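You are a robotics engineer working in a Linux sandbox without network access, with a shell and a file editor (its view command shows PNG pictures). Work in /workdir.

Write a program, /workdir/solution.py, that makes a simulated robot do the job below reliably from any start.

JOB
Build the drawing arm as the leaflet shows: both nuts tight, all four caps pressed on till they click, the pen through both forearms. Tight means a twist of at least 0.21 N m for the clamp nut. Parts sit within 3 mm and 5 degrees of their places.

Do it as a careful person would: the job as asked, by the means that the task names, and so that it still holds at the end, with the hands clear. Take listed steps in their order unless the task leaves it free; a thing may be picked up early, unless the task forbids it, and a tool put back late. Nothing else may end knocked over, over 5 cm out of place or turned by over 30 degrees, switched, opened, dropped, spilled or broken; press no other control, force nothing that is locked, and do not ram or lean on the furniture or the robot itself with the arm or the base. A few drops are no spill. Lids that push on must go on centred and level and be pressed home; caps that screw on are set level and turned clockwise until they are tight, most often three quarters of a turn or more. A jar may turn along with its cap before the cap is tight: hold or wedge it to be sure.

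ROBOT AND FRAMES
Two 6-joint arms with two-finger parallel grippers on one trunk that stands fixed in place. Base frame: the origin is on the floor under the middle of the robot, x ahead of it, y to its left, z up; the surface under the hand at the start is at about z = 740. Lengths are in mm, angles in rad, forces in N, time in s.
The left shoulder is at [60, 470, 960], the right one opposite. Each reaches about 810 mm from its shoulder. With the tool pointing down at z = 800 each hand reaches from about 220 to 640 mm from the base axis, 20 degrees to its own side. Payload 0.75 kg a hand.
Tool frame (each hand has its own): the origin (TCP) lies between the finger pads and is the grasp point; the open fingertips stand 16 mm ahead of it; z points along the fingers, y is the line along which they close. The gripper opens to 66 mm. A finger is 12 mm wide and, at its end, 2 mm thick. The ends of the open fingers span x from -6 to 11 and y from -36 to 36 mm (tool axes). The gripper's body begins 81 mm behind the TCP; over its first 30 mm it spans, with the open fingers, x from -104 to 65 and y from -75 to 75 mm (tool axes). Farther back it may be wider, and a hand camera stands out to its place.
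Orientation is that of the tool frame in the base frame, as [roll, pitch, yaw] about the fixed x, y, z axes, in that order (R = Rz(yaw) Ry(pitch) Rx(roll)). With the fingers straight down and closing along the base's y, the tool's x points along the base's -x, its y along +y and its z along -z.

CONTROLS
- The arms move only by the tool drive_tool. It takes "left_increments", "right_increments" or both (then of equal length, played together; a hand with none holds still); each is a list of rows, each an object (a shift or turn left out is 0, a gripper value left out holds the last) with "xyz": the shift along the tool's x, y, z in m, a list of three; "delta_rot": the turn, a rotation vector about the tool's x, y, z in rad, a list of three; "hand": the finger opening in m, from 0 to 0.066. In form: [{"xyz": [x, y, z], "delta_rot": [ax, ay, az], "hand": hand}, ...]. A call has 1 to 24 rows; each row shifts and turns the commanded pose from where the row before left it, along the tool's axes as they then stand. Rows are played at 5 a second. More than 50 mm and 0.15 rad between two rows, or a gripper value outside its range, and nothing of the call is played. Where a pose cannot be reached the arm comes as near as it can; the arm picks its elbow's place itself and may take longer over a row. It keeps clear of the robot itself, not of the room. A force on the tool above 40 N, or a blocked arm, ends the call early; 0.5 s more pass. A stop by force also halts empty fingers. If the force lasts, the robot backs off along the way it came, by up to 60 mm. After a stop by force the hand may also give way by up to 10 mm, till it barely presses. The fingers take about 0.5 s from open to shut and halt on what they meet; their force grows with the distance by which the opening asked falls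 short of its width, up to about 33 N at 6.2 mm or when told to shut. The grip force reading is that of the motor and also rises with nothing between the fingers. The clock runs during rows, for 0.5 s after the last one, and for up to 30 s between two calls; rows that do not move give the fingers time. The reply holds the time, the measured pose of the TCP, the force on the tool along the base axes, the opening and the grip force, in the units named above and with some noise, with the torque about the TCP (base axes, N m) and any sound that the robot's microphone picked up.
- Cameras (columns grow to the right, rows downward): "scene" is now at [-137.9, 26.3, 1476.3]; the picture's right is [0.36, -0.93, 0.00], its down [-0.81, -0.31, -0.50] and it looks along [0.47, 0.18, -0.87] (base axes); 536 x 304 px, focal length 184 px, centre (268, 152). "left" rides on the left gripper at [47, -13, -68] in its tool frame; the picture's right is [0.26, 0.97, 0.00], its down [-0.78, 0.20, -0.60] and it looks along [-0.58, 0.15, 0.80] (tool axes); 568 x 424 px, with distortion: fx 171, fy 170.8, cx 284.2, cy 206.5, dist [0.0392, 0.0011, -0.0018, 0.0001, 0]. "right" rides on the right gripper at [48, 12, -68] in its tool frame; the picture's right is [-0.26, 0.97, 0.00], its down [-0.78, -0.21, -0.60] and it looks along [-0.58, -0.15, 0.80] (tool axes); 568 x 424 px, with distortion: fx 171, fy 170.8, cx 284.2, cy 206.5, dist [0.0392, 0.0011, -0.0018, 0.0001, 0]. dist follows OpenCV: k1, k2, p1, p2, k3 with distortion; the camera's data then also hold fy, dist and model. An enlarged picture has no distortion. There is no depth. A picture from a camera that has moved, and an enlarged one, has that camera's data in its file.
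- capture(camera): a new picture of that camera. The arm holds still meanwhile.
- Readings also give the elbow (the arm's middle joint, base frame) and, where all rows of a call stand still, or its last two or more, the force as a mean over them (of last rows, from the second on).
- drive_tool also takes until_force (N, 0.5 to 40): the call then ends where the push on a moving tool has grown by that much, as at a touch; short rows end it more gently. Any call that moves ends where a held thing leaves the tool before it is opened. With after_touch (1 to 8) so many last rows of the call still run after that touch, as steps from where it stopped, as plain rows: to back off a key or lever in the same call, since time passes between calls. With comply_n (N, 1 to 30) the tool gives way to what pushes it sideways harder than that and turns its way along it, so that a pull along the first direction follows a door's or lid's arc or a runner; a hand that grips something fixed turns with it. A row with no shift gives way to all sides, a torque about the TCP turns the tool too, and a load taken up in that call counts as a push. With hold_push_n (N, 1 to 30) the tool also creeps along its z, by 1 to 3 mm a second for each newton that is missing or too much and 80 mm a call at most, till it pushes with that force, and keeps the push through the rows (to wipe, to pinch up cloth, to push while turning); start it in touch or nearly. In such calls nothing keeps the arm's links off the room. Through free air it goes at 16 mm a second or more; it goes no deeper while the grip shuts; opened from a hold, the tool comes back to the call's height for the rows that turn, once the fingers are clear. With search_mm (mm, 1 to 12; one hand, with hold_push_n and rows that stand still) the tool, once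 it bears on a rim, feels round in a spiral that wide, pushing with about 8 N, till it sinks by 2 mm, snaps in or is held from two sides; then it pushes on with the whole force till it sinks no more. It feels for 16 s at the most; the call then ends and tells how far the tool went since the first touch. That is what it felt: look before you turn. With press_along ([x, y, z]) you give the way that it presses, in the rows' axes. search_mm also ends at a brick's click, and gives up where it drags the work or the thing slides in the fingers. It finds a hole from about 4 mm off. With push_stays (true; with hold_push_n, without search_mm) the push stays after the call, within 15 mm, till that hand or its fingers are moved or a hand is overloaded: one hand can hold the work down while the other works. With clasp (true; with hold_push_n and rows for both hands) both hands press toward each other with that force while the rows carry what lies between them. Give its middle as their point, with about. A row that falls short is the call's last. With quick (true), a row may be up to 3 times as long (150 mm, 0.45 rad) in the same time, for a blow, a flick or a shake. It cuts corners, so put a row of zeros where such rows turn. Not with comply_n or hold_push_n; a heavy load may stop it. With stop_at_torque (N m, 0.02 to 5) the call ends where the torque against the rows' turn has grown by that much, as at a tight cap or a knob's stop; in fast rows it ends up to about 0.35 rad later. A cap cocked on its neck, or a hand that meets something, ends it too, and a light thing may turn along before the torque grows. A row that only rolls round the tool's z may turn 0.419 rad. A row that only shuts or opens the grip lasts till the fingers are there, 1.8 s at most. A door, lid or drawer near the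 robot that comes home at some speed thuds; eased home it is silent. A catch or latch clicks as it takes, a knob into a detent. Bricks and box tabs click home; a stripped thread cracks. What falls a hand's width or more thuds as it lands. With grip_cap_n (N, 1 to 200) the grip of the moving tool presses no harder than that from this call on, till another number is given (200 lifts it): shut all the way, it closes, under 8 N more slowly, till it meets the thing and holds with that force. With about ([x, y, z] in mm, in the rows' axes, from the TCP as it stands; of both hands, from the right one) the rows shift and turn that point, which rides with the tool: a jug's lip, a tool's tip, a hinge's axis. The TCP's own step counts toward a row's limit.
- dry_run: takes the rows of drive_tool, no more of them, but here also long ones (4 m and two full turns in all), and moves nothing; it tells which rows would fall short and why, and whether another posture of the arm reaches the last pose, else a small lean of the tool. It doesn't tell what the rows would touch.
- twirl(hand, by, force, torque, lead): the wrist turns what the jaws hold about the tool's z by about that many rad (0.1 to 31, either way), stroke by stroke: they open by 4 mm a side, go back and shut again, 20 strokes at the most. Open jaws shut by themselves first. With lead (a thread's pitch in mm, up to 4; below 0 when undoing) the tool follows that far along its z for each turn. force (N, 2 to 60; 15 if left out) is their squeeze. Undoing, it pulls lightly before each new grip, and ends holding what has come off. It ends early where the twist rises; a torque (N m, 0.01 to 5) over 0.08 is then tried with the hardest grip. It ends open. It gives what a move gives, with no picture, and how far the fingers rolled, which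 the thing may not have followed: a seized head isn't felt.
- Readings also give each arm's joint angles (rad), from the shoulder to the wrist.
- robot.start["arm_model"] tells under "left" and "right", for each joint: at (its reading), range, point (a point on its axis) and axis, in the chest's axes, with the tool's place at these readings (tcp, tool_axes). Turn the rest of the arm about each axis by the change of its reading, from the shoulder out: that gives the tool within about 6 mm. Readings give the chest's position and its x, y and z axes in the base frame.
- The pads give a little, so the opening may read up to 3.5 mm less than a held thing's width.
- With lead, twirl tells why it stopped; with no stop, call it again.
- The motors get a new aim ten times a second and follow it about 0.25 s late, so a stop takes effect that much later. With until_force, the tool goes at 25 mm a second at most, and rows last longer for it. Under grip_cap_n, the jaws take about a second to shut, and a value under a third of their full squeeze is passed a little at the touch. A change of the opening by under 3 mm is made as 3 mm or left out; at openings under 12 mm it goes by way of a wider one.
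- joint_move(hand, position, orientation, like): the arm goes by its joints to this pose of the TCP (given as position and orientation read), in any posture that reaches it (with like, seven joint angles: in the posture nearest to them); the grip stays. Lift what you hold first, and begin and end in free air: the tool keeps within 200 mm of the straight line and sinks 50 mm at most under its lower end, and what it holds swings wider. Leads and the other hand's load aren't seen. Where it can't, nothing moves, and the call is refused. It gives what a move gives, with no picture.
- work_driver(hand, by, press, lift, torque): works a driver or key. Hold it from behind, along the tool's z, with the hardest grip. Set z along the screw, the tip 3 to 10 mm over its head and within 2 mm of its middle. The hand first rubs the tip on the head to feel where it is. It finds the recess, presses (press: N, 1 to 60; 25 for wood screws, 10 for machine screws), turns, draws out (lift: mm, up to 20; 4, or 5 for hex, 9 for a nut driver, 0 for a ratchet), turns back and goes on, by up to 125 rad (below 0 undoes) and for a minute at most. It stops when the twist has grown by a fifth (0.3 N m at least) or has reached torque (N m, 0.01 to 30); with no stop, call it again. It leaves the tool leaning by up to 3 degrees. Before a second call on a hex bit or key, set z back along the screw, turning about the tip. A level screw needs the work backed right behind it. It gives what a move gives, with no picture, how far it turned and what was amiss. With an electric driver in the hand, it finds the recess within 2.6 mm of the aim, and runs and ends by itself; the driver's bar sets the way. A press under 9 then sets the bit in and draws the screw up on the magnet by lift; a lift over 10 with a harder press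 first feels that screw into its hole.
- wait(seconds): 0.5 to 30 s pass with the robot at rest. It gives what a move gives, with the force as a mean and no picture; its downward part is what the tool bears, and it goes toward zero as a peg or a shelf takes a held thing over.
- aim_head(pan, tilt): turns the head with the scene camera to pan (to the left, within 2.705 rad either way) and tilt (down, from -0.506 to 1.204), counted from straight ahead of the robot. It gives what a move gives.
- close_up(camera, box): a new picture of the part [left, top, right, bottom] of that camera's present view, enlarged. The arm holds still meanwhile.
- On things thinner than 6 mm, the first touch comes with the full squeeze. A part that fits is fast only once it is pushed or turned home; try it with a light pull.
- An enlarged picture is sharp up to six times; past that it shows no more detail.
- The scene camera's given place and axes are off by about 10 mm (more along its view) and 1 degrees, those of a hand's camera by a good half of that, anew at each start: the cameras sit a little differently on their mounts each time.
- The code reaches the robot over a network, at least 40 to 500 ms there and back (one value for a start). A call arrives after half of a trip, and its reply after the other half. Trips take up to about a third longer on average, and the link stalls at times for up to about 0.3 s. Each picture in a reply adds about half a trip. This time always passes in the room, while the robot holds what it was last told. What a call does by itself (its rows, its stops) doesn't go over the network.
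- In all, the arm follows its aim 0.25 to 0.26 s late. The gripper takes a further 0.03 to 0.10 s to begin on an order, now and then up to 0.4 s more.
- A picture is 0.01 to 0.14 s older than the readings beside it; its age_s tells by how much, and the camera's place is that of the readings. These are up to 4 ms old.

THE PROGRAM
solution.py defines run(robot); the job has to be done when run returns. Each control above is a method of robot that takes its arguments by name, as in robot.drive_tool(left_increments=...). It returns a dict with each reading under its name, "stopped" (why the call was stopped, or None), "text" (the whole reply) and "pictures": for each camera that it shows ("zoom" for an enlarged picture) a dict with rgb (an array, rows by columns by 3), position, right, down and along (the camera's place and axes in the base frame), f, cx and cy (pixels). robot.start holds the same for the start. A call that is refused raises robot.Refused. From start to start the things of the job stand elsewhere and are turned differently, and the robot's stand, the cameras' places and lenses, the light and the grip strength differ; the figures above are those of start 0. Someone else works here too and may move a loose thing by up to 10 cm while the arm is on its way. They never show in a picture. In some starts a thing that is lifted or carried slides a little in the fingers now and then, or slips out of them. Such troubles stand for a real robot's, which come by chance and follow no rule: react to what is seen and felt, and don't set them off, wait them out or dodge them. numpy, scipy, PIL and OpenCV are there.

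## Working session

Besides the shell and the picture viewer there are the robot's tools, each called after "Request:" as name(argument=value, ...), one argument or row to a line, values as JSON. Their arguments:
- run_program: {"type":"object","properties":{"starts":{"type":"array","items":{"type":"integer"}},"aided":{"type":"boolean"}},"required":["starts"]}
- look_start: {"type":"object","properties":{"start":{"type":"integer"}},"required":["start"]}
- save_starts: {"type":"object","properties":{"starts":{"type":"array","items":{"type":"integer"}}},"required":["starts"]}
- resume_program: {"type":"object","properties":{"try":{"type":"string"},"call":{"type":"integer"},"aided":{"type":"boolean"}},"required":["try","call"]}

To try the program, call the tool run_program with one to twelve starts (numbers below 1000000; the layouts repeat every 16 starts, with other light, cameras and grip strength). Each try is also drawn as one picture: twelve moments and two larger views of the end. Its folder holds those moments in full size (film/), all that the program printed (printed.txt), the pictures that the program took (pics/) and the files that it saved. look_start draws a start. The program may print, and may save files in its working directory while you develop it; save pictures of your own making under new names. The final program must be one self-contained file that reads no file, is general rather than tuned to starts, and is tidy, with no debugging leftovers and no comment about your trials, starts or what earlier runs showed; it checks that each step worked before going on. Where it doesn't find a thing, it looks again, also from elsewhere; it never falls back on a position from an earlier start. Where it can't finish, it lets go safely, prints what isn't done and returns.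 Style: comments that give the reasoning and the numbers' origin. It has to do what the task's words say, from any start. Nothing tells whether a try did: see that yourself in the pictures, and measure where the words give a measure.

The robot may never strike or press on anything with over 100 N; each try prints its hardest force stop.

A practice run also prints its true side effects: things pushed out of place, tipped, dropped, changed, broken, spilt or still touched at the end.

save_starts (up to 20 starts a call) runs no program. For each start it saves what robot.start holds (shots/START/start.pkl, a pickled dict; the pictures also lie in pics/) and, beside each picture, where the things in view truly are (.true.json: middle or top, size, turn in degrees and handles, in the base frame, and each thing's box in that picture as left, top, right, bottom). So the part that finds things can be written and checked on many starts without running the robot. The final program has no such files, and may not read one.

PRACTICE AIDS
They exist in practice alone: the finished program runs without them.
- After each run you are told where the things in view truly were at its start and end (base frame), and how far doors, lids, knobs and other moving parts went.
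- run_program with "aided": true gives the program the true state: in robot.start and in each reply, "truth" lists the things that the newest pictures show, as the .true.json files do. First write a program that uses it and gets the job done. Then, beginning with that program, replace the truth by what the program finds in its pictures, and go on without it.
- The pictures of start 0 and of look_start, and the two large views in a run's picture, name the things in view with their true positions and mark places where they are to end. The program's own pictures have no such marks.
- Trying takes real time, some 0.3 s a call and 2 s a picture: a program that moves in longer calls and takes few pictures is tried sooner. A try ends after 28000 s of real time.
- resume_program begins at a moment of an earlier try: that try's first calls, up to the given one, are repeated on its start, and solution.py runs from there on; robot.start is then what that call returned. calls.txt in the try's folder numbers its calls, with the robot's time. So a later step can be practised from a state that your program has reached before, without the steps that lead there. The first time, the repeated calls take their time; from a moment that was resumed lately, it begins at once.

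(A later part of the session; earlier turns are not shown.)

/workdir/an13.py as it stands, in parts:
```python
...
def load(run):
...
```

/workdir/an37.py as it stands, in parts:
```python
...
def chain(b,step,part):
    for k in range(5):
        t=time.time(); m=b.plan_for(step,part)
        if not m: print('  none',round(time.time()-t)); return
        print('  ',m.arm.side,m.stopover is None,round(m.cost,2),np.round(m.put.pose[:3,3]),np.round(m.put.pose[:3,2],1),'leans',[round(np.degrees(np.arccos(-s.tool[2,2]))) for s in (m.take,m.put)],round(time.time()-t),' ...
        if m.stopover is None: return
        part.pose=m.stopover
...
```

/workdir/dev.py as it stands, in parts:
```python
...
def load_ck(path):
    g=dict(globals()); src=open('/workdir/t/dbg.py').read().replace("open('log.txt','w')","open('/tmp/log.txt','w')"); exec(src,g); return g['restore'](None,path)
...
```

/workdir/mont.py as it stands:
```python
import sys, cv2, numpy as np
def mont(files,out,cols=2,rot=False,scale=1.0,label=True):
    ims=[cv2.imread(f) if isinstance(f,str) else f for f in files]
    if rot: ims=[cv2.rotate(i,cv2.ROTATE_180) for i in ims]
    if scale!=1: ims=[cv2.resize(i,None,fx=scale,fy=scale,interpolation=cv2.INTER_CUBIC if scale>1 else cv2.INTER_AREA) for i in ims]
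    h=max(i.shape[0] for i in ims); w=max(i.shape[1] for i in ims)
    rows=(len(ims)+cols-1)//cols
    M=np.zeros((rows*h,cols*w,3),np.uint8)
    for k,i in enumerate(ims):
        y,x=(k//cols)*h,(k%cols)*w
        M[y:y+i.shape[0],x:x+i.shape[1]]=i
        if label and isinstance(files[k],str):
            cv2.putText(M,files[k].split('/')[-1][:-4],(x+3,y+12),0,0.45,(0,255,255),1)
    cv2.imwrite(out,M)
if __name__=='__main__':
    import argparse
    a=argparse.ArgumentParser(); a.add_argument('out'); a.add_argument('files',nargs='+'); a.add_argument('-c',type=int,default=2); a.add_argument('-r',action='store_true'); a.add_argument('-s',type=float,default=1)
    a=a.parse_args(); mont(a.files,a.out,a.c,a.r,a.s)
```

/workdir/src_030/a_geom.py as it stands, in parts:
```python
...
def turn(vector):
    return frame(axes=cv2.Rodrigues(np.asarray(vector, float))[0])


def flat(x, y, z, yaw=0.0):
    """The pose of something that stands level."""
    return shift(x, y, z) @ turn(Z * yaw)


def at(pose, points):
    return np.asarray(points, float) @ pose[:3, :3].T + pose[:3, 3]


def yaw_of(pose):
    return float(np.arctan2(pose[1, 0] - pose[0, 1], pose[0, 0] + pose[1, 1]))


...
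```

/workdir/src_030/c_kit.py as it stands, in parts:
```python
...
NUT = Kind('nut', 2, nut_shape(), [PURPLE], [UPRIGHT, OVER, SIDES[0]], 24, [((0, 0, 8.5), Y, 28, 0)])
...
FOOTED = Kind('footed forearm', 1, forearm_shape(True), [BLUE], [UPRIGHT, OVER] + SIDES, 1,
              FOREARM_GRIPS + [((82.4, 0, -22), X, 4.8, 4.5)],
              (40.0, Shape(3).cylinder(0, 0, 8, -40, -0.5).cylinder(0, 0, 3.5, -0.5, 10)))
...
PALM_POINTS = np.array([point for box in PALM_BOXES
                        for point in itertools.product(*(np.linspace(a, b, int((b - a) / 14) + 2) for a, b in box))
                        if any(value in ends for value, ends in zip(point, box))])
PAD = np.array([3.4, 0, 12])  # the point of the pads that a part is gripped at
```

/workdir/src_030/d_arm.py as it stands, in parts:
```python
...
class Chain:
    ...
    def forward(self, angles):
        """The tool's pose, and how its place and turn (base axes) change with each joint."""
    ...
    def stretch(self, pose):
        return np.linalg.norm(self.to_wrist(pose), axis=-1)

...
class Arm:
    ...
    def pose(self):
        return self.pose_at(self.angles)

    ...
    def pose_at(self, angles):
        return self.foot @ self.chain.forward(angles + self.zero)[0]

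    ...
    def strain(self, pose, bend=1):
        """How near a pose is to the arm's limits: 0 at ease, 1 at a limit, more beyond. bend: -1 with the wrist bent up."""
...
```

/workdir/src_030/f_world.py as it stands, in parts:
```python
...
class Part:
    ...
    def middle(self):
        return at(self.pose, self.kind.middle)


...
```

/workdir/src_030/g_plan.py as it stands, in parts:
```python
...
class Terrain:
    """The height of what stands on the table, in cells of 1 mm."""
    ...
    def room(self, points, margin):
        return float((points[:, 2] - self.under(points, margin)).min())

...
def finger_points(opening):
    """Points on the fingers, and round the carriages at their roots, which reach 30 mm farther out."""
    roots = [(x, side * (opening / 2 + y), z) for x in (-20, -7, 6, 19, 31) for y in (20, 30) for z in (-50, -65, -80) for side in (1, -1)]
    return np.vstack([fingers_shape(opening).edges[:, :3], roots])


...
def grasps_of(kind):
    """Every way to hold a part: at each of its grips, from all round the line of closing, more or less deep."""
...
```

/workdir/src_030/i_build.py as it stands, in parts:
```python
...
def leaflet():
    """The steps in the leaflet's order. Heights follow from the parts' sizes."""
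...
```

```bash
cd /workdir && cat dev.py mock.py mockall.sh ed.py; ls runs/030_start63 | head -50; grep -n "TASK\|TROUBLE\|inspect" runs/030_start63/log.txt | tail -40
```

```text
import pickle, sys, glob
for f in sorted(glob.glob('/workdir/src/*.py')): exec(compile(open(f).read(),f,'exec'))
from mont import mont
def draw(view,items,scale=1,rot=True):
    im=cv2.resize(view.rgb[...,::-1].copy(),None,fx=scale,fy=scale,interpolation=cv2.INTER_CUBIC)
    for it in items:
        sh,pose=it[:2]; bl=it[2] if len(it)>2 else ()
        _,px,n,o=edge_samples(view,sh,pose,bl)
        for p,oo in zip(px,o):
            q=tuple(int(round(v)) for v in (p+.5)*scale-.5)
            cv2.circle(im,q,0 if scale<2 else 1,(255,0,255) if oo else (0,0,255),-1)
    return cv2.rotate(im,cv2.ROTATE_180) if rot else im
def refine_dims(make,dims,views,poses,free,reaches=(6,4,3,2),spread=(30,30,30,.1,.1,.1),blockers=None):
    """alternate pose fit and dimension fit (numeric)"""
    dims=dict(dims)
    for reach in reaches:
        sh=make(**dims)
        poses=[fit([(v,sh,np.eye(4),())],p,spread,(reach,reach))[0] for v,p in zip(views,poses)]
        H=np.zeros((len(free)+6*len(views),)*2); g=np.zeros(len(H))
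        for k,(v,p) in enumerate(zip(views,poses)):
            pt,px,n,o=edge_samples(v,sh,p)
            pl,st=edge_candidates(v,px,n,reach)
            w=st*np.exp(-.5*(pl/max(reach/3,.7))**2); w/=w.sum(1,keepdims=True)+.15
            J=np.zeros((len(pt),len(H)))
            for j,name in enumerate(free):
                d=dict(dims); d[name]+=0.02
                pt2,px2,_,_=edge_samples(v,make(**d),p)
                from scipy.spatial import cKDTree
                dist,idx=cKDTree(pt2).query(pt)
                J[:,j]=np.where(dist<0.1,((px2[idx]-px)*n).sum(1)/0.02,0)
            for j in range(6):
                e=np.zeros(6); e[j]=1e-3 if j<3 else 1e-5
                J[:,len(free)+6*k+j]=((v.project(at(p@untwist(e),pt))-px)*n).sum(1)/e[j]
            H+=J.T@(J*w.sum(1,keepdims=True)); g+=J.T@(w*pl).sum(1)
        H+=np.diag([1.]*len(free)+list(1/np.square(spread))*len(views))
        x=np.linalg.solve(H,g)
        for j,name in enumerate(free): dims[name]+=x[j]
        poses=[p@untwist(x[len(free)+6*k:][:6]) for k,p in enumerate(poses)]
    sd=np.sqrt(np.diag(np.linalg.inv(H)))
    print(' '.join(f'{n}={dims[n]:.2f}({sd[j]*.5:.2f})' for j,n in enumerate(free)))
    return dims,poses
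def coarse(v,sh,p,reach=60):
    best=None
    for sc in (0.94,0.97,1,1.03,1.06):
        c=at(p,sh.corners.mean(0)); q=frame((c-v.pose[:3,3])*(sc-1))@p
        _,px,n,o=edge_samples(v,sh,q)
        d,s=slide(v,(px,n),reach)
        z=at(inv(v.pose),at(q,sh.corners.mean(0)))[2]
        q=frame(v.pose[:3,:3]@np.r_[d*z/v.f,0])@q
        q,share=fit([(v,sh,np.eye(4),())],q,(20,20,20,.04,.04,.04))
        if best is None or share>best[0]: best=(share,q)
    return best[1]
def defaults(make):
    import inspect
    return {k:v.default for k,v in inspect.signature(make).parameters.items()}
BOARD={**{k:(465,50) for k in(0,6,9,11)},1:(465,0),2:(465,0),3:(515,-100),4:(515,-50),5:(465,-50),14:(465,-50),7:(515,0),10:(515,0),8:(465,-100),12:(415,-100),13:(565,-150),15:(565,-50)}
import json, os
def note(*a): pass
def say(*a,**k): print(*a)
def load_ck(path):
    g=dict(globals()); src=open('/workdir/t/dbg.py').read().replace("open('log.txt','w')","open('/tmp/log.txt','w')"); exec(src,g); return g['restore'](None,path)
def pic(run,n,cam='zoom'):
    j=json.load(open(f'/workdir/runs/{run}/pics/{n:03d}_{cam}.json')); j['rgb']=cv2.imread(f'/workdir/runs/{run}/pics/{n:03d}_{cam}.png')[...,::-1].copy(); return j
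def hand_view(arm,p):
    view=View(p,arm.gain); view.angles=arm.chain.inverse(view.pose@inv(arm.given_mount)); view.tool=arm.pose_at(view.angles); view.pose=view.tool@arm.mount; return view
np.set_printoptions(suppress=True,linewidth=200,precision=2)
def tw(p): return twist(p)*[1,1,1,57.3,57.3,57.3]
def pic_at(run,call):
    calls=[int(l.split()[0]) for l in open(f'/workdir/runs/{run}/calls.txt') if 'close_up' in l or 'capture' in l]
    files=sorted((f for f in os.listdir(f'/workdir/runs/{run}/pics') if f.endswith('.png') and not f.startswith('000')),key=lambda f:int(f.split('_')[0]))
    n,cam=files[calls.index(call)][:-4].split('_'); return pic(run,int(n),cam)
def ck_before(run,call):
    ns=[int(f.split('ck_')[1][:-4]) for f in glob.glob(f'/workdir/runs/{run}/ck_*.pkl')]
    return load_ck(f'/workdir/runs/{run}/ck_{max(n for n in ns if n<=call)}.pkl')
def view_at(run,call,b=None):
    b=b or ck_before(run,call); p=pic_at(run,call)
    R=pickle.load(open(f'/workdir/runs/{run}/rec.pkl','rb')); side=[r for r in R if r[0]<call][-1][1]
    arm=b.arms[side=='right']; return b,arm,hand_view(arm,p)
def survey_at(run,call,b):
    L=[l for l in open(f'/workdir/runs/{run}/calls.txt')]
    calls=[int(l.split()[0]) for l in L if 'close_up' in l or 'capture' in l]
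    files=sorted((f for f in os.listdir(f'/workdir/runs/{run}/pics') if f.endswith('.json') and not f.startswith('000')),key=lambda f:int(f.split('_')[0]))
    sc=[c for c,f in zip(calls,files) if json.load(open(f'/workdir/runs/{run}/pics/'+f))['position'][2]>1350]
    first=min(c for c in sc if c>=call); cs=[first]
    while cs[-1]+1 in sc: cs.append(cs[-1]+1)
    v=View(stitch([pic_at(run,c) for c in cs])); v.pose,v.gain=b.eye,b.gain; return v
# control flow + planning only: the beliefs are the truth, nothing touches
import sys,glob,os,time
os.makedirs('/tmp/mock',exist_ok=True); here='/workdir/'
for f in sorted(glob.glob(os.environ.get('MOCKSRC',here+'src')+'/*.py')): exec(compile(open(f).read(),f,'exec'))
os.chdir('/tmp/mock'); exec(open(here+'t/dbg.py').read()); LIMIT[0]=5000
def note(tag,view,items,*a): say(tag,*a)
def checkpoint(*a): pass
def fit(sights,pose,spread,reaches=0,prior=None): return pose,0.9,np.eye(6)
def slide(view,shape,pose,*a,**k): return 0.9,pose
def likeness(*a): return 0.9
def patches(*a): return []
def find_parts(view,world): return world.loose()
def stitch(p): return p[0]
Bench.survey=lambda s:s.park()
b=restore(None,sys.argv[1] if os.path.isabs(sys.argv[1]) else here+sys.argv[1])
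class Mock:
    Refused=ValueError
    def __init__(s): s.aim={a.side:a.aim.copy() for a in b.arms}; s.r=dict(b.link.reply); s.width=None; s.start=b.start0
    def reply(s,**k):
        for side,p in s.aim.items():
            s.r[side+'_position']=p[:3,3].copy(); s.r[side+'_orientation']=Rotation.from_matrix(p[:3,:3]).as_euler('xyz')
        return {**s.r,'stopped':None,'text':'','heard':None,**k}
    def drive_tool(s,**k):
        side='left' if 'left_increments' in k else 'right'; assert len(k[side+'_increments'])<=24; out={}
        arm=b.arms[side=='right']
        for row in k[side+'_increments']:
            xyz,rot=np.array(row.get('xyz',[0,0,0])),np.array(row.get('delta_rot',[0,0,0]))
            assert norm(xyz)<=.05 and (norm(rot)<=.15 or norm(rot[:2])+norm(xyz)==0 and norm(rot)<=.419),row
            s.aim[side]=s.aim[side]@untwist(np.r_[xyz*1000,rot])
            if 'hand' in row: s.r[side+'_opening']=row['hand']*1000 or (s.width or 28)-1.2
        if 'stop_at_torque' in k:
            step=b.undone()[0][2]
            if step.part.pose[2,3]-b.seat(step)[2,3]<1.2: out['stopped']='torque'; s.aim[side]=s.aim[side]@turn(-rot*len(k[side+'_increments'])*(.9 if k['stop_at_torque']>.11 else 0))
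        names=[f.f_code.co_name for f,_ in traceback.walk_stack(None)]
        if ('press' in names and not b.link.count('snap')-b.link.count('pop')>len(b.built(SHAFT_CAP)+b.built(ELBOW_CAP))) or 'pinch' in names and k[side+'_increments'][0].get('hand')==0: out['heard']='snap'
        return s.reply(**out)
    def joint_move(s,hand,position,orientation,like):
        s.aim[hand]=frame(position,Rotation.from_euler('xyz',orientation).as_matrix()); return s.reply()
    def close_up(s,camera,box):
        pose=b.eye if camera=='scene' else s.aim[camera]@b.arms[camera=='right'].given_mount
        return s.reply(pictures={'zoom':dict(rgb=np.zeros((42,56,3),np.uint8),f=30,cx=28,cy=21,position=pose[:3,3],right=pose[:3,0],down=pose[:3,1],along=pose[:3,2])})
m=b.link.robot=Mock()
Arm.SAG=Arm.FRICTION=np.zeros(6); Arm.push=property(lambda s:2.3); Arm.torque=property(lambda s:0.4)
_take=Bench.take
def take(self,part,move): m.width=move.grasp.width; _take(self,part,move); m.width=None
Bench.take=take
def identify(view,world,kind,*a): return 0.0,np.eye(4)
b.link.sounds=['snap']*len(b.built(SHAFT_CAP)+b.built(ELBOW_CAP))
if len(sys.argv)>2: exec(sys.argv[2])
t0=time.time(); b.build(); b.park()
print('next',[t[0] for t in b.undone()][:1],CALLS[0],round(time.time()-t0))
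print(''.join(l[:95]+'\n' for l in open('log.txt').read().split('\n') if ' move ' in l or ' pinch ' in l and '[' in l or 'TASK' in l and 'fit' in l).replace('\n',' | ').replace('TASK fit the','\n'))
#!/bin/bash
# mock every layout from its set-up checkpoint
cd /workdir; rm -rf /tmp/mocksrc; cp -r src /tmp/mocksrc
for d in "$@"; do
 ck=$(ls runs/$d/ck_*.pkl | sort -t_ -k3 -n | head -1)
 echo "== $d"; MOCKSRC=/tmp/mocksrc nice -n 19 timeout 600 python3 mock.py $ck 2>&1 | sed -E 's/\[[^]]*\] [0-9]+ [0-9]+ \|//g; s/ move / /g' | tr -d '\n' | cut -c1-1800; echo
done
def sub(path,a,b,n=1):
    s=open(path).read(); assert s.count(a)>=1,(path,a[:70]); open(path,'w').write(s.replace(a,b) if n==0 else s.replace(a,b,n))
def cut(path,a,b,new):
    """replace from the start of a up to the start of b (None: the end)"""
    s=open(path).read(); i=s.index(a); j=len(s) if b is None else s.index(b,i+1); open(path,'w').write(s[:i]+new+s[j:])
calls.txt
ck_129.pkl
ck_158.pkl
ck_187.pkl
ck_214.pkl
ck_264.pkl
ck_58.pkl
film
film.png
log.txt
n0062_inspect.jpg
n0072_load.jpg
n0082_inspect.jpg
n0091_load.jpg
n0101_inspect.jpg
n0110_load.jpg
n0120_base.jpg
n0129_base.jpg
n0134_inspect.jpg
n0144_base.jpg
n0144_load.jpg
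n0158_after.jpg
n0158_base.jpg
n0164_inspect.jpg
n0176_base.jpg
n0176_load.jpg
n0187_after.jpg
n0187_base.jpg
n0192_inspect.jpg
n0205_base.jpg
n0205_load.jpg
n0214_after.jpg
n0214_base.jpg
n0220_inspect.jpg
n0231_load.jpg
n0239_inspect.jpg
n0250_base.jpg
n0250_load.jpg
n0264_after.jpg
n0264_base.jpg
n0271_inspect.jpg
n0273_inspect.jpg
n0275_inspect.jpg
n0277_inspect.jpg
n0286_survey.jpg
n0289_inspect.jpg
n0291_inspect.jpg
n0293_inspect.jpg
n0295_inspect.jpg
n0305_survey.jpg
63:192 inspect slate 0.98 [-1.3 -0.5 0.7 -0.1 0.0 -0.2]
77:214 TASK fit the clamp bar
78:220 inspect clamp bar 0.86 [-0.8 -1.8 -0.0 0.2 -0.1 0.1]
85:239 inspect clamp bar 1.00 [2.9 1.0 0.6 -0.1 0.1 0.4]
103:264 TASK fit the left nut
104:271 inspect nut 1.00 [-0.9 -0.2 -0.1 0.0 0.0 2.9]
105:273 inspect nut 1.00 [0.1 0.3 -0.1 -0.0 0.0 2.5]
106:275 inspect nut 1.00 [0.1 0.1 -0.1 0.0 0.0 0.0]
107:277 inspect nut 1.00 [-0.1 -0.3 -0.2 0.0 0.0 1.0]
108:277 TROUBLE fit the left nut: no way was found to take the nut 
110:286 TASK fit the left nut
111:289 inspect nut 1.00 [0.0 -0.0 0.3 -0.0 -0.0 0.0]
112:291 inspect nut 1.00 [0.0 0.2 -0.2 0.0 0.0 2.3]
113:293 inspect nut 1.00 [0.2 0.0 -0.2 0.0 0.0 -0.7]
114:295 inspect nut 1.00 [-0.3 -0.2 0.1 -0.0 0.0 0.0]
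115:295 TROUBLE fit the left nut: no way was found to take the nut 
117:305 TASK fit the left nut
118:308 inspect nut 1.00 [0.3 0.1 0.2 -0.0 0.0 0.0]
119:310 inspect nut 1.00 [-0.3 0.1 -0.2 0.0 0.0 -0.0]
120:312 inspect nut 1.00 [0.1 0.1 0.1 -0.0 0.0 0.0]
121:314 inspect nut 1.00 [0.0 -0.2 -0.1 0.0 0.0 -0.0]
122:314 TROUBLE fit the left nut: no way was found to take the nut 
124:323 TASK fit the left nut
125:327 inspect nut 1.00 [-0.1 0.1 -0.1 0.0 0.0 -0.0]
126:329 inspect nut 1.00 [-0.0 0.0 0.2 -0.0 0.0 0.0]
127:331 inspect nut 1.00 [0.1 -0.3 -0.1 -0.0 0.0 0.0]
128:333 inspect nut 1.00 [-0.0 -0.0 0.2 -0.0 -0.0 0.0]
129:333 TROUBLE fit the left nut: no way was found to take the nut 
131:342 TASK fit the left nut
132:345 inspect nut 1.00 [0.0 0.1 0.1 -0.0 -0.0 0.0]
133:347 inspect nut 1.00 [-0.1 0.2 -0.1 0.0 0.0 0.0]
134:349 inspect nut 1.00 [0.0 -0.3 -0.1 -0.0 0.0 -0.0]
135:351 inspect nut 1.00 [-0.0 0.1 -0.0 0.0 0.0 -0.0]
136:351 TROUBLE fit the left nut: no way was found to take the nut 
138:361 TASK fit the left nut
139:364 inspect nut 1.00 [-0.1 -0.2 -0.1 0.0 0.0 -0.0]
140:366 inspect nut 1.00 [0.2 0.2 0.1 -0.0 -0.0 0.0]
141:368 inspect nut 1.00 [-0.1 -0.1 0.1 -0.0 -0.0 0.0]
142:370 inspect nut 1.00 [-0.3 0.1 -0.2 0.0 0.0 -0.4]
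143:370 TROUBLE fit the left nut: no way was found to take the nut 
```

```bash
cd /workdir && cat > an60.py <<'E'
from dev import *
def draw_terrain(b,name,without=(),pts=None):
    T=Terrain(b.world,*without)
    h=np.clip((T.heights-740)*3,0,255).astype(np.uint8)
    im=cv2.applyColorMap(h,cv2.COLORMAP_JET)
    for p in b.world.parts:
        u,v=(p.middle[:2]-T.CORNER).astype(int); cv2.putText(im,p.kind.name[:7],(u,v),0,0.35,(255,255,255))
    im=im[200:1400].transpose(1,0,2)[::-1,::-1]
    cv2.imwrite(name,im)
if __name__=='__main__':
    b=load_ck('runs/030_start63/ck_264.pkl')
    for p in b.world.parts: print(p.kind.name,p.middle,p.seated,np.degrees(yaw_of(p.pose)))
    print(b.world.mat[:3,3],b.world.leaflet[:3,3])
    draw_terrain(b,'/tmp/t63.png')
E
timeout 100 python3 an60.py; python3 mont.py /tmp/m.png /tmp/t63.png runs/030_start63/n0286_survey.jpg runs/030_start63/n0271_inspect.jpg -c 2 -s 1 2>&1 | tail -1
```

```text
upper arm [532.87 304.3  767.42] False -89.33484853994477
upper arm [587.88 304.69 767.37] False -89.24154351315822
footed forearm [668.38 289.53 774.83] False -89.71499973302433
plain forearm [ 603.38 -296.75  762.96] False -89.50820484646134
elbow cap [ 464.88 -395.47  756.45] False 7.009695847997089
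elbow cap [ 379.39 -342.99  746.43] False 1.7484992364591998
shaft cap [538.36 196.88 756.45] False -8.357705108305874
shaft cap [415.  285.  756.5] False 0.0
pen [ 681.37 -411.83  802.37] False -9.93752475855623
nut [705.71 192.09 756.98] False -7.754381531563873
nut [ 608.61 -504.19  746.99] False 0.054280989791099236
slate [382.99  -0.13 763.58] True 90.45439990909757
clamp bar [526.     0.45 800.88] True 90.25644006718251
servo [511.76 -29.49 789.82] True 0.43851694672593555
servo [511.29  30.8  789.7 ] True 0.1341848940188199
ring [ 529.03 -344.36  754.94] False -6.7026870416387165
ring [ 469.29 -269.88  754.94] False -3.1550704016987954
[577.87 -43.34 750.  ] [ 578.62 -124.33  750.  ]
```

View /tmp/m.png

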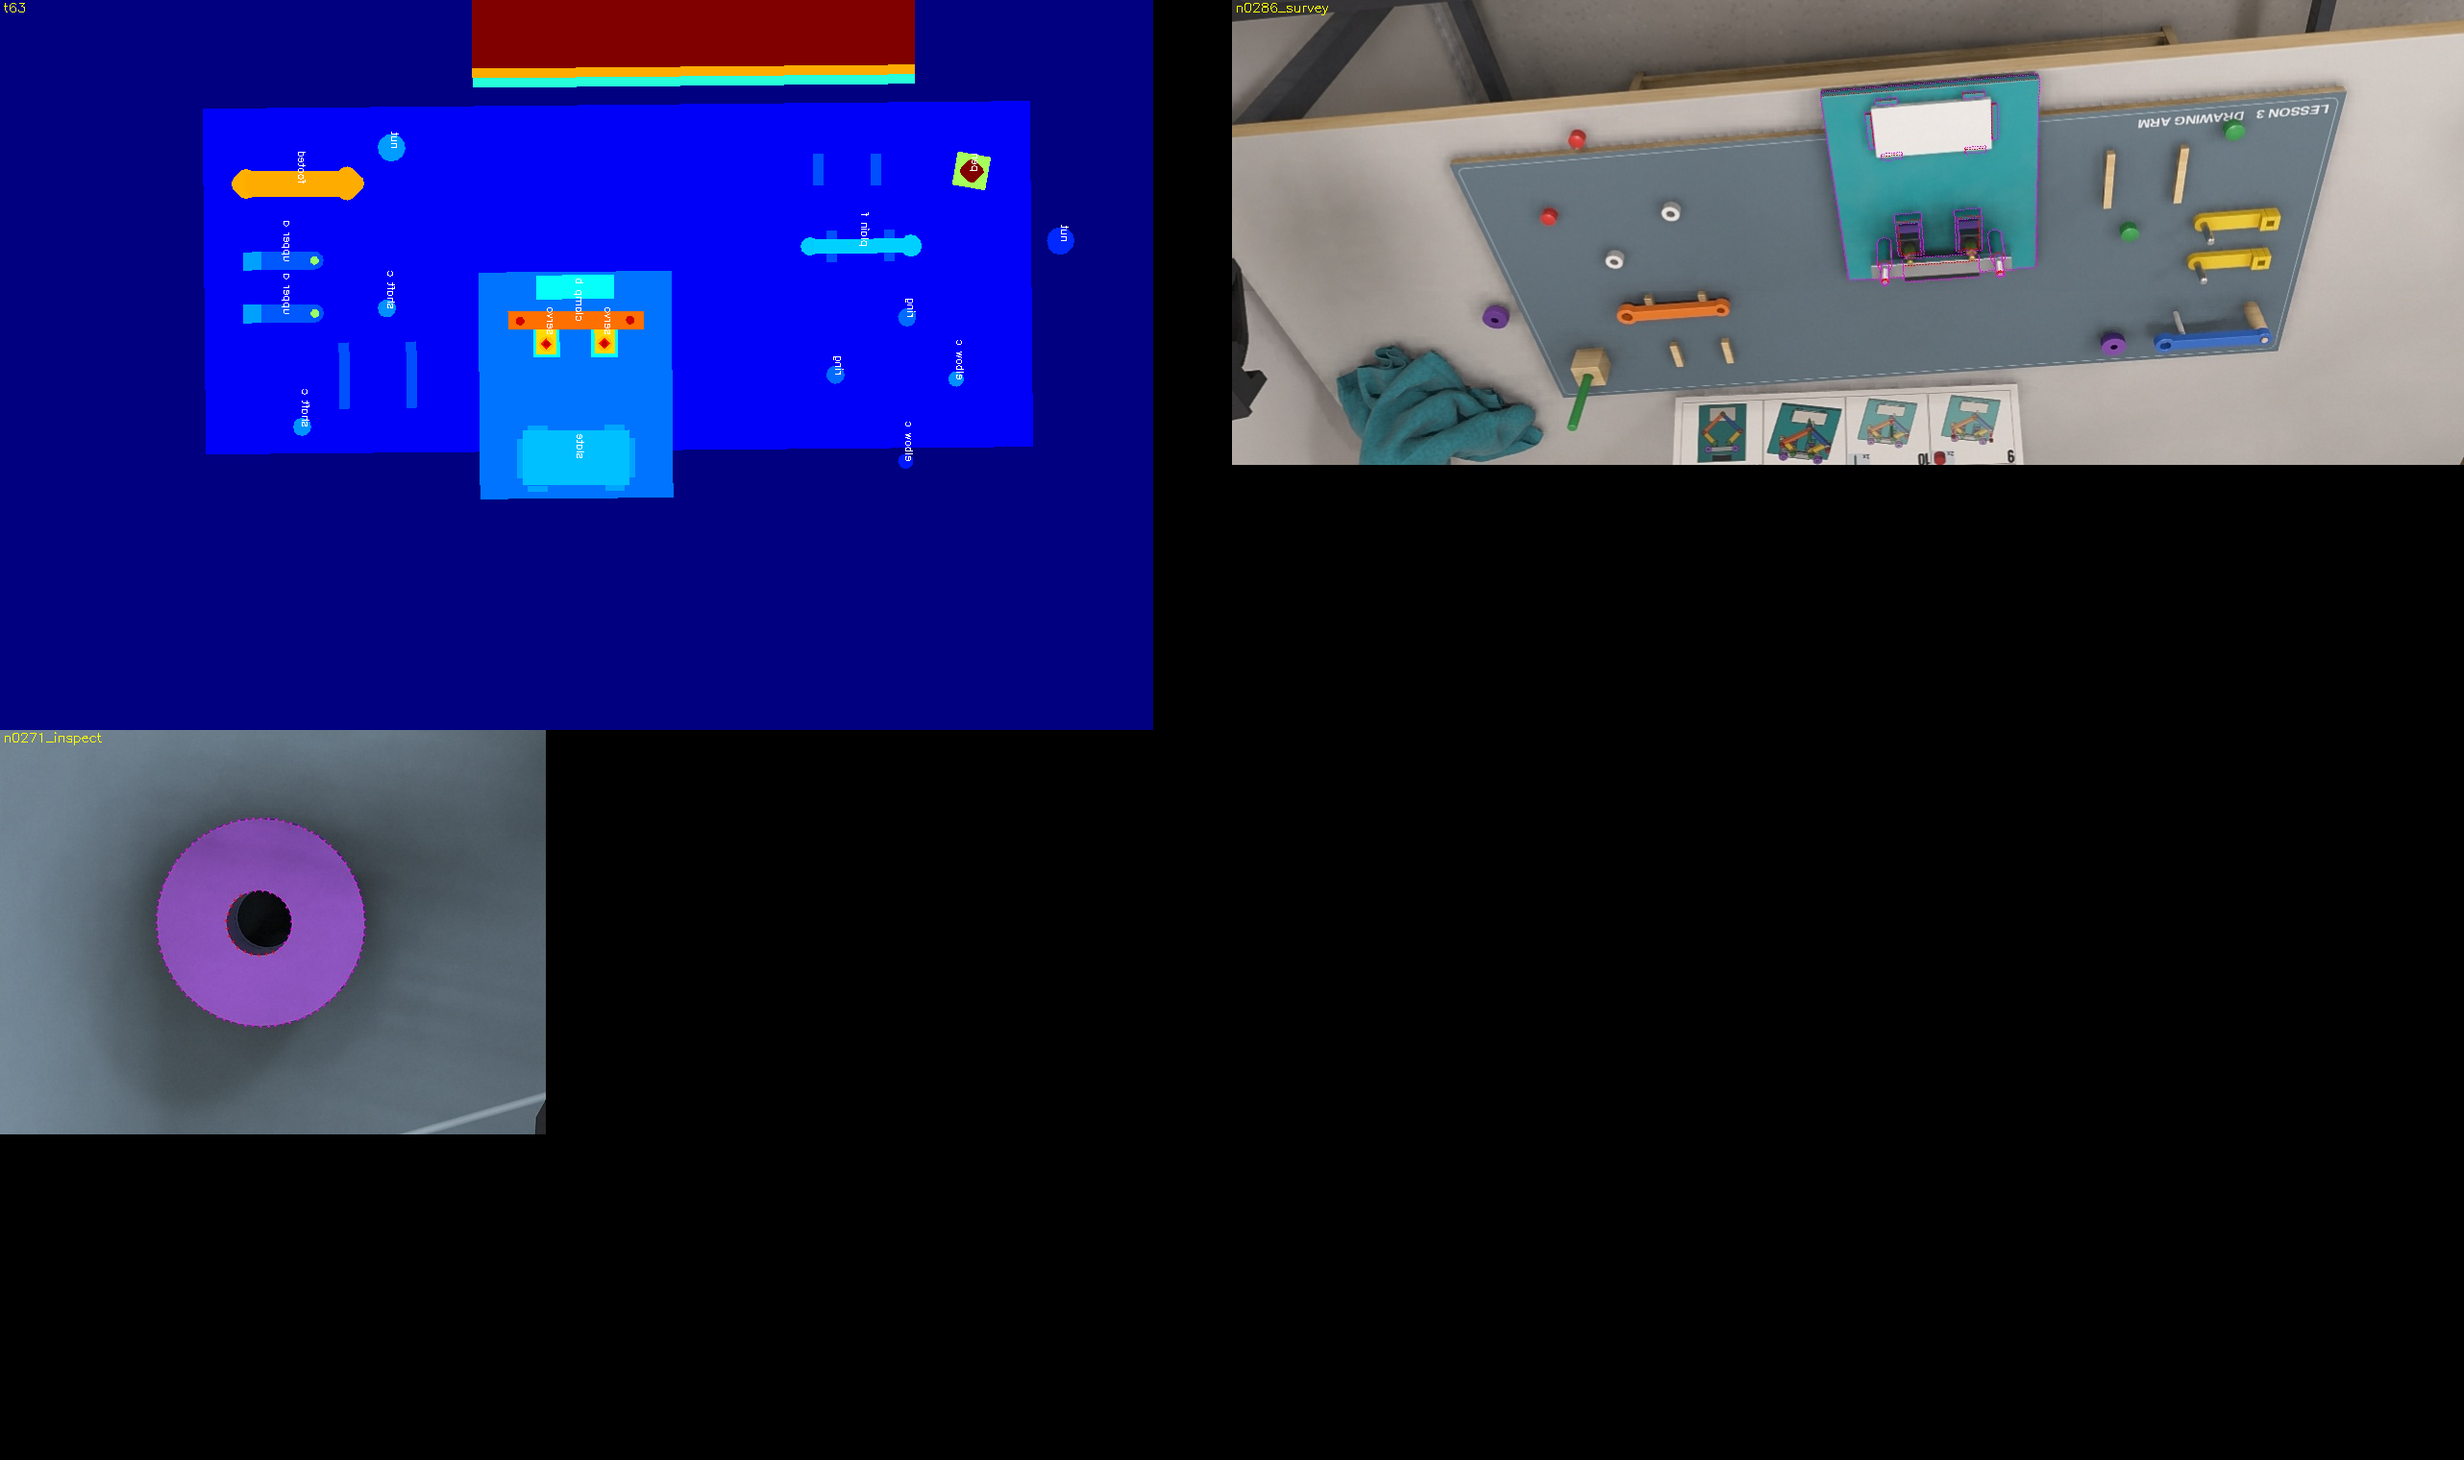

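```bash
cd /workdir && ls shots | tr '\n' ' '; cat > an61.py <<'E'
from dev import *
import dev
b=load_ck('runs/030_start63/ck_264.pkl')
nut=[p for p in b.world.parts if p.kind is NUT][0]
nut.pose=flat(702,184,750)
fo=[p for p in b.world.parts if p.kind is FOOTED][0]; print(fo.pose[:3,3])
arm=b.arms[0]
pts=at(fo.pose,fo.shape.edges[:,:3])
from scipy.spatial import cKDTree
tree=cKDTree(pts)
res=[]
for g in grasps_of(NUT):
    for yaw in np.arange(72)*np.pi/36:
        tool=nut.pose@turn(Z*yaw)@g.tool
        lean=np.degrees(np.arccos(-tool[2,2]))
        if lean>62: continue
        st=float(arm.strain(tool))
        if st>1.2: continue
        T=Terrain(b.world,nut,fo) if not res else T
        P=at(tool,finger_points(36))
        d=tree.query(P)[0]; k=d.argmin()
        res.append((d.min(),lean,np.degrees(np.arctan2(-tool[1,2],-tool[0,2])),st,tool[2,0],T.room(P,2),T.room(at(tool,PALM_POINTS),7),tree.query(at(tool,PALM_POINTS))[0].min(),finger_points(36)[k]))
res.sort(key=lambda r:-r[0])
for r in res[:25]: print(*[np.round(x,2) for x in r])
E
timeout 200 python3 an61.py
```

```text
0 1 10 11 12 13 14 15 2 3 4 5 6 7 8 9 [667.96 343.06 789.71]
17.19 60.0 -170.0 1.19 -0.87 3.94 -7.38 45.13 [-20.  48. -50.]
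17.19 60.0 -170.0 1.19 -0.87 3.94 -7.38 45.13 [-20.  48. -50.]
15.87 55.0 -170.0 1.18 -0.82 4.11 0.85 43.57 [ -7.  48. -50.]
15.87 55.0 -170.0 1.18 -0.82 4.11 0.85 43.57 [ -7.  48. -50.]
15.31 55.0 -170.0 1.18 0.82 3.95 -28.42 34.95 [ 19. -48. -50.]
15.31 55.0 -170.0 1.18 0.82 3.95 -28.42 34.95 [ 19. -48. -50.]
15.18 50.0 -170.0 1.19 0.77 4.16 -14.99 34.86 [ 19. -48. -50.]
15.18 50.0 -170.0 1.19 0.77 4.16 -14.99 34.86 [ 19. -48. -50.]
14.48 55.0 -170.0 1.2 -0.82 3.19 -0.07 41.99 [ -7.  48. -50.]
14.48 55.0 -170.0 1.2 -0.82 3.19 -0.07 41.99 [ -7.  48. -50.]
14.28 50.0 -170.0 1.2 -0.77 4.31 9.13 42.4 [ -7.  48. -50.]
14.28 50.0 -170.0 1.2 -0.77 4.31 9.13 42.4 [ -7.  48. -50.]
13.85 55.0 -170.0 1.2 0.82 3.03 -24.07 33.83 [ 19. -48. -50.]
13.85 55.0 -170.0 1.2 0.82 3.03 -24.07 33.83 [ 19. -48. -50.]
13.15 60.0 -175.0 1.07 -0.87 3.94 -7.38 40.65 [ -7.  48. -50.]
13.15 60.0 -175.0 1.07 -0.87 3.94 -7.38 40.65 [ -7.  48. -50.]
11.87 60.0 -175.0 1.09 -0.87 3.14 -8.18 39.07 [ -7.  48. -50.]
11.87 60.0 -175.0 1.09 -0.87 3.14 -8.18 39.07 [ -7.  48. -50.]
11.75 60.0 -175.0 1.08 0.87 3.77 -41.67 31.21 [ 19. -48. -50.]
11.75 60.0 -175.0 1.08 0.87 3.77 -41.67 31.21 [ 19. -48. -50.]
11.25 55.0 -175.0 1.06 0.82 3.95 -28.42 31.03 [ 19. -48. -50.]
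11.25 55.0 -175.0 1.06 0.82 3.95 -28.42 31.03 [ 19. -48. -50.]
10.72 40.0 -175.0 1.2 0.64 4.67 12.0 34.73 [  6. -48. -50.]
10.72 40.0 -175.0 1.2 0.64 4.67 12.0 34.73 [  6. -48. -50.]
10.7 50.0 -175.0 1.06 0.77 4.16 -14.99 31.66 [  6. -48. -50.]
```

Request:
save_starts(
  starts=[15,31,47,13,29,45],
)

```text
shots/15: start.pkl, pics/000_scene.true.json, pics/000_right.true.json, pics/000_left.true.json
shots/31: start.pkl, pics/000_scene.true.json, pics/000_right.true.json, pics/000_left.true.json
shots/47: start.pkl, pics/000_scene.true.json, pics/000_right.true.json, pics/000_left.true.json
shots/13: start.pkl, pics/000_scene.true.json, pics/000_right.true.json, pics/000_left.true.json
shots/29: start.pkl, pics/000_scene.true.json, pics/000_right.true.json, pics/000_left.true.json
shots/45: start.pkl, pics/000_scene.true.json, pics/000_right.true.json, pics/000_left.true.json
```

```bash
cd /workdir && cat > an62.py <<'E'
import json,sys
for s in (15,31,47,13,29,45):
    j=json.load(open(f'shots/{s}/pics/000_scene.true.json'))
    L=j if isinstance(j,list) else j.get('things',j)
    print(s,[(t['name'][:8],[round(v) for v in (t.get('middle') or t.get('top'))[:2]]) for t in L if any(k in t['name'] for k in('nut','fore','blue','board','base'))])
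E
python3 an62.py; grep -n "TASK fit the footed" -A75 runs/030_start61/log.txt | cut -c1-170
```

```text
396:752 TASK fit the footed forearm
397-758 inspect footed forearm 0.92 [-2.4 -0.1 -0.8 -0.5 0.0 0.5]
398-760 settled 1 [-0.8 0.4 0.3] push -0.15 bias [-0.7 12.6 -4.3 -4.7 2.9 3.2]
399-764 grip 16.00 miss [-2.4 -0.1 -4.2 -0.1 0.8 -0.4] [1.2 1.5 0.4 -0.1 -0.0 0.2]
400-765 move left True 3.15 lean 36.54 [0.0 0.0 7.0] 34 34
401-769 load footed forearm 0.81 [0.7 1.0 -1.8 0.3 -1.7 -3.1] 0.81
402-769 base 0.83 [-0.1 0.1 -0.5 0.1 -0.1 0.1]
403-769 carrier 0.87 [0.1 0.3 -0.1 0.4 0.1 -0.1] 1.38
404-769 room 0.60 59.68 -3.11
405-769 TROUBLE fit the footed forearm: the footed forearm has turned in the hand 
406-771 load footed forearm 0.88 [-0.2 0.1 0.9 0.1 0.2 0.2] 0.88
407-771 room 0.71 65.89 -0.43
408-775 settled 3 [0.4 0.7 0.9] push 2.33 bias [0.3 14.2 -1.6 -4.7 0.8 0.4]
409-776 sunk [-0.1 0.0 13.0] lag 0.00 push 0.08
410-777 sunk [1.5 -0.3 12.3] lag 4.78 push 2.60
411-778 rubbed [-2.3 -0.1 5.4] 2.01
412-779 sunk [-2.1 -0.2 2.1] lag 0.00 push -0.74
413-780 sunk [-1.5 -0.4 0.8] lag 2.33 push 2.62
414-790 survey [444.9 -83.1] -4.75
415:790 TASK fit the footed forearm
416-793 inspect footed forearm 0.91 [0.8 0.7 -0.8 -0.8 -0.2 0.5]
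417-795 settled 1 [-0.5 -0.3 -1.4] push 0.19 bias [-0.3 13.6 -4.4 -6.5 4.0 6.3]
418-799 grip 16.00 miss [0.6 0.5 -0.9 -0.1 -0.0 -0.0] [-0.9 0.1 -0.1 -0.2 0.2 -0.1]
419-800 move left True 3.04 lean 41.26 [0.0 0.0 7.0] 34 34
420-802 TROUBLE fit the footed forearm: the left arm was stopped: stopped in row 11 (left hand): the held thing left the tool; the commanded pose is now the measured one 
421-810 survey [445.1 -83.1] -4.76
422:810 TASK fit the footed forearm
423-813 inspect footed forearm 0.84 [-0.7 0.7 -0.4 -0.6 -0.3 0.4]
424-815 inspect footed forearm 0.84 [-0.3 -0.1 -0.0 -0.1 -0.2 0.0]
425-817 inspect footed forearm 0.83 [0.0 0.2 -0.2 -0.2 -0.0 -0.0]
426-819 inspect footed forearm 0.83 [0.1 -0.2 -0.1 0.0 -0.0 -0.0]
427-819 TROUBLE fit the footed forearm: no way was found to take the footed forearm 
428-828 survey [445.2 -83.1] -4.76
429:828 TASK fit the footed forearm
430-832 inspect footed forearm 0.81 [-0.9 -0.9 2.0 -0.3 -0.3 -0.0]
431-834 inspect footed forearm 0.81 [0.1 0.1 0.3 -0.4 0.1 -0.0]
432-836 inspect footed forearm 0.82 [-0.1 -0.1 -0.1 -0.4 0.1 -0.0]
433-838 inspect footed forearm 0.82 [0.1 -0.1 -0.2 -0.4 0.1 -0.0]
434-838 TROUBLE fit the footed forearm: no way was found to take the footed forearm 
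435-847 survey [445.2 -83.1] -4.75
436:847 TASK fit the footed forearm
437-850 inspect footed forearm 0.76 [-0.6 -0.1 -0.1 0.7 0.2 -0.1]
438-852 inspect footed forearm 0.77 [0.2 0.5 -0.1 0.7 -0.2 0.1]
439-854 inspect footed forearm 0.78 [-0.0 -0.1 -0.0 0.5 -0.1 0.1]
440-856 inspect footed forearm 0.78 [-0.0 0.1 -0.0 0.2 -0.1 0.0]
441-856 TROUBLE fit the footed forearm: no way was found to take the footed forearm 
442-866 survey [445.2 -83.1] -4.75
443:866 TASK fit the footed forearm
444-869 inspect footed forearm 0.77 [-0.1 -0.2 0.4 0.4 0.0 -0.1]
445-871 inspect footed forearm 0.77 [0.2 0.2 -0.1 0.2 -0.0 0.0]
446-873 inspect footed forearm 0.77 [-0.1 -0.3 -0.1 0.2 -0.0 0.0]
447-875 inspect footed forearm 0.77 [-0.0 -0.1 0.2 0.1 -0.1 -0.0]
448-875 TROUBLE fit the footed forearm: no way was found to take the footed forearm Traceback (most recent call last):
  File "/workdir/an62.py", line 5, in <module>
    print(s,[(t['name'][:8],[round(v) for v in (t.get('middle') or t.get('top'))[:2]]) for t in L if any(k in t['name'] for k in('nut','fore','blue','board','base'))])
                                               ~~~~~~~~~~~~~~~~~~~~~~~~~~~~~~~~~^^^^
TypeError: 'NoneType' object is not subscriptable
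```

```bash
cd /workdir && cat > an62.py <<'E'
import json,sys
for s in (15,31,47,13,29,45):
    j=json.load(open(f'shots/{s}/pics/000_scene.true.json'))
    L=j if isinstance(j,list) else j.get('things',j)
    print(s,[(t['name'][:12],[round(v) for k in t if k in('middle','top','middle_mm','top_mm','centre') for v in t[k][:2]]) for t in L if any(k in t['name'] for k in('nut','fore','blue','board','base'))])
print(L[0])
E
python3 an62.py; python3 mont.py /tmp/m.png runs/030_start61/n0758_inspect.jpg runs/030_start61/n0769_load.jpg runs/030_start61/n0769_carrier.jpg runs/030_start61/n0771_load.jpg runs/030_start61/n0793_inspect.jpg runs/030_start61/n0813_inspect.jpg -c 3 -s 1 2>&1 | tail -1; sed -n '799,803p' runs/030_start61/calls.txt | cut -c1-300
```

```text
15 [('footed forea', [665, 281]), ('plain forear', [595, -304]), ('clamp nut', [702, 184])]
31 [('footed forea', [665, 281]), ('plain forear', [595, -304]), ('clamp nut', [702, 184])]
47 [('footed forea', [665, 281]), ('plain forear', [595, -304]), ('clamp nut', [702, 184])]
13 [('footed forea', [665, 181]), ('plain forear', [595, -404]), ('clamp nut', [655, 48])]
29 [('footed forea', [665, 181]), ('plain forear', [595, -404]), ('clamp nut', [655, 48])]
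45 [('footed forea', [665, 181]), ('plain forear', [595, -404]), ('clamp nut', [655, 48])]
{'name': 'drawing slate', 'centre': [465.0, 100.0, 761.0], 'size': [110.0, 56.0, 6.0], 'yaw': -90.0, 'tilt': 0, 'foot_top_z': [758.0, 764.0], 'box': [164, 189, 192, 209]}
799 2082.5 s drive_tool
800 2084.1 s drive_tool
801 2087.4 s drive_tool
802 2088.5 s joint_move
803 2092.1 s drive_tool
```

View /tmp/m.png

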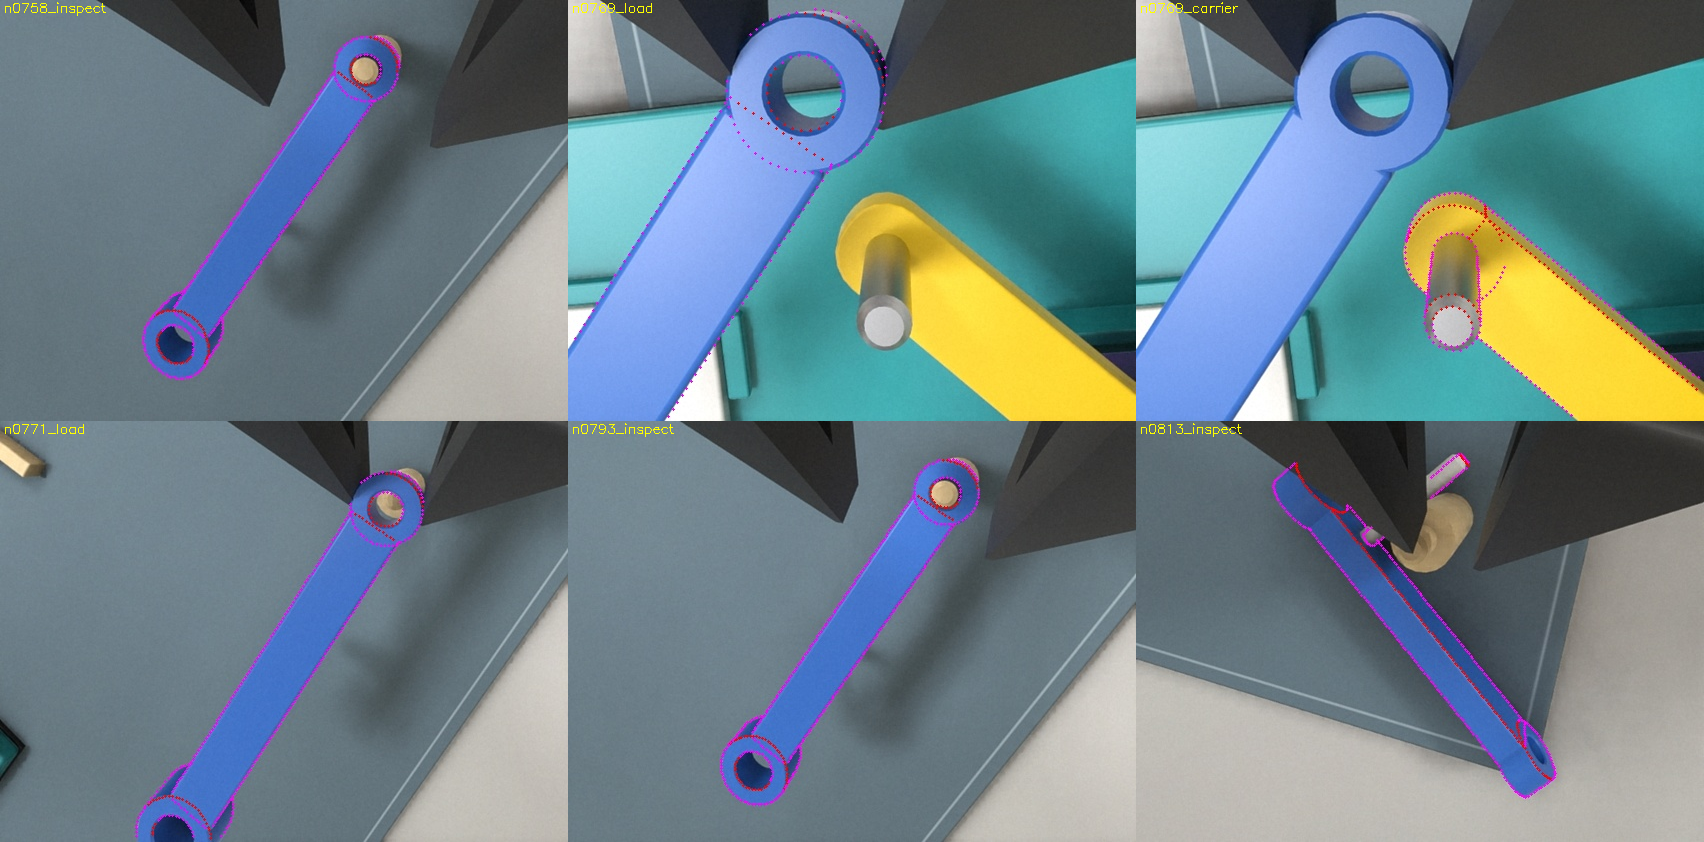

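```bash
cd /workdir && cat > an63.py <<'E'
from dev import *
b=load_ck('runs/030_start61/ck_752.pkl')
R=pickle.load(open('runs/030_start61/rec.pkl','rb'))
for r in R:
    if 758<=r[0]<=767 or 793<=r[0]<=805:
        arm=b.arms[r[1]=='right']; p=arm.pose_at(r[3]); a=arm.pose_at(r[2])
        print(r[0],at(p,PAD),at(a,PAD),'z',p[:3,2],np.array(r[4]),r[7],round(float(arm.chain.stretch(arm.chain.forward(r[3])[0]))))
print(b.world.stands[FOOTED][:3,3])
E
timeout 100 python3 an63.py; grep -c "left the tool\|slipped" runs/030_start*/log.txt; grep "left the tool\|slipped" runs/02[6-9]_start*/log.txt | cut -c1-150
```

```text
759 [663.6  238.08 815.16] [666.78 234.64 826.02] z [ 0.24 -0.54 -0.81] [-13.5   3.6   1.6] False 566
760 [664.67 237.83 809.05] [669.53 237.93 818.64] z [ 0.24 -0.54 -0.81] [-8.8  2.1  2.1] False 566
761 [665.52 238.58 802.07] [669.03 238.19 810.69] z [ 0.24 -0.54 -0.81] [-6.5  0.7  2.5] False 566
762 [665.96 238.62 799.75] [667.89 237.92 806.69] z [ 0.24 -0.54 -0.81] [-2.3 -0.3  1. ] False 566
763 [661.27 238.14 794.04] [665.18 237.41 804.72] z [ 0.22 -0.54 -0.81] [-12.8   2.8   2.2] False 566
764 [662.5  239.67 794.47] [665.18 237.41 804.72] z [ 0.22 -0.54 -0.81] [-5.2  1.5  1.8] False 566
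765 [662.98 239.58 809.9 ] [671.37 237.05 846.16] z [ 0.22 -0.54 -0.81] [ 6.8 -0.4 -4.6] True 567
767 [447.38  33.62 849.93] [450.32  33.24 856.02] z [-0.21 -0.56 -0.8 ] [ 1.6 -0.1  2.3] True 540
794 [663.79 238.6  817.86] [666.36 238.99 824.5 ] z [ 0.25 -0.6  -0.76] [ 3.5 -0.8  2.5] False 559
795 [664.12 238.12 810.82] [669.59 238.42 820.82] z [ 0.25 -0.6  -0.76] [-10.    2.    2.8] False 560
796 [664.61 237.99 801.82] [669.42 238.22 811.09] z [ 0.25 -0.6  -0.76] [-9.2  1.8  1.9] False 560
797 [665.37 237.73 797.87] [668.82 238.07 806.03] z [ 0.26 -0.6  -0.75] [-5.4  1.1  1.7] False 560
798 [664.24 238.31 796.01] [666.33 238.2  804.02] z [ 0.25 -0.6  -0.76] [-2.5 -0.1  1.6] False 560
799 [663.31 238.36 795.96] [666.33 238.2  804.02] z [ 0.25 -0.61 -0.76] [-5.5  0.3  2. ] False 560
800 [664.03 238.3  809.81] [669.67 236.57 844.04] z [ 0.25 -0.61 -0.76] [12.6 -3.2 -5. ] True 560
803 [644.98 213.6  938.16] [646.68 213.31 975.96] z [ 0.2  -0.62 -0.76] [ 0.2  0.  -4.7] False 573
804 [ 276.07  497.65 1021.16] [ 273.76  499.28 1024.33] z [ 0.01 -0.   -1.  ] [ 6.  -0.4  1.3] False 349
[667.04 236.55 789.54]
runs/030_start48/log.txt:0
runs/030_start49/log.txt:0
runs/030_start50/log.txt:0
runs/030_start51/log.txt:0
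runs/030_start52/log.txt:0
runs/030_start54/log.txt:0
runs/030_start56/log.txt:0
runs/030_start57/log.txt:0
runs/030_start59/log.txt:0
runs/030_start61/log.txt:1
runs/030_start62/log.txt:0
runs/030_start63/log.txt:0
runs/026_start20/log.txt:277 TROUBLE fit the slate: the left arm was stopped: stopped in row 4 (left hand): the held thing left the tool; the commande
runs/026_start20/log.txt:668 TROUBLE fit the right upper arm: the left arm was stopped: stopped in row 4 (left hand): the held thing left the tool; th
runs/026_start21/log.txt:859 TROUBLE fit the left elbow cap: the elbow cap has slipped
runs/026_start21/log.txt:862 TROUBLE press the left shaft cap home: the right arm was stopped: stopped in row 6 (right hand): the held thing left the 
runs/026_start44/log.txt:109 TROUBLE bring the base within reach: the left arm was stopped: stopped in row 18 (left hand): the held thing left the too
```

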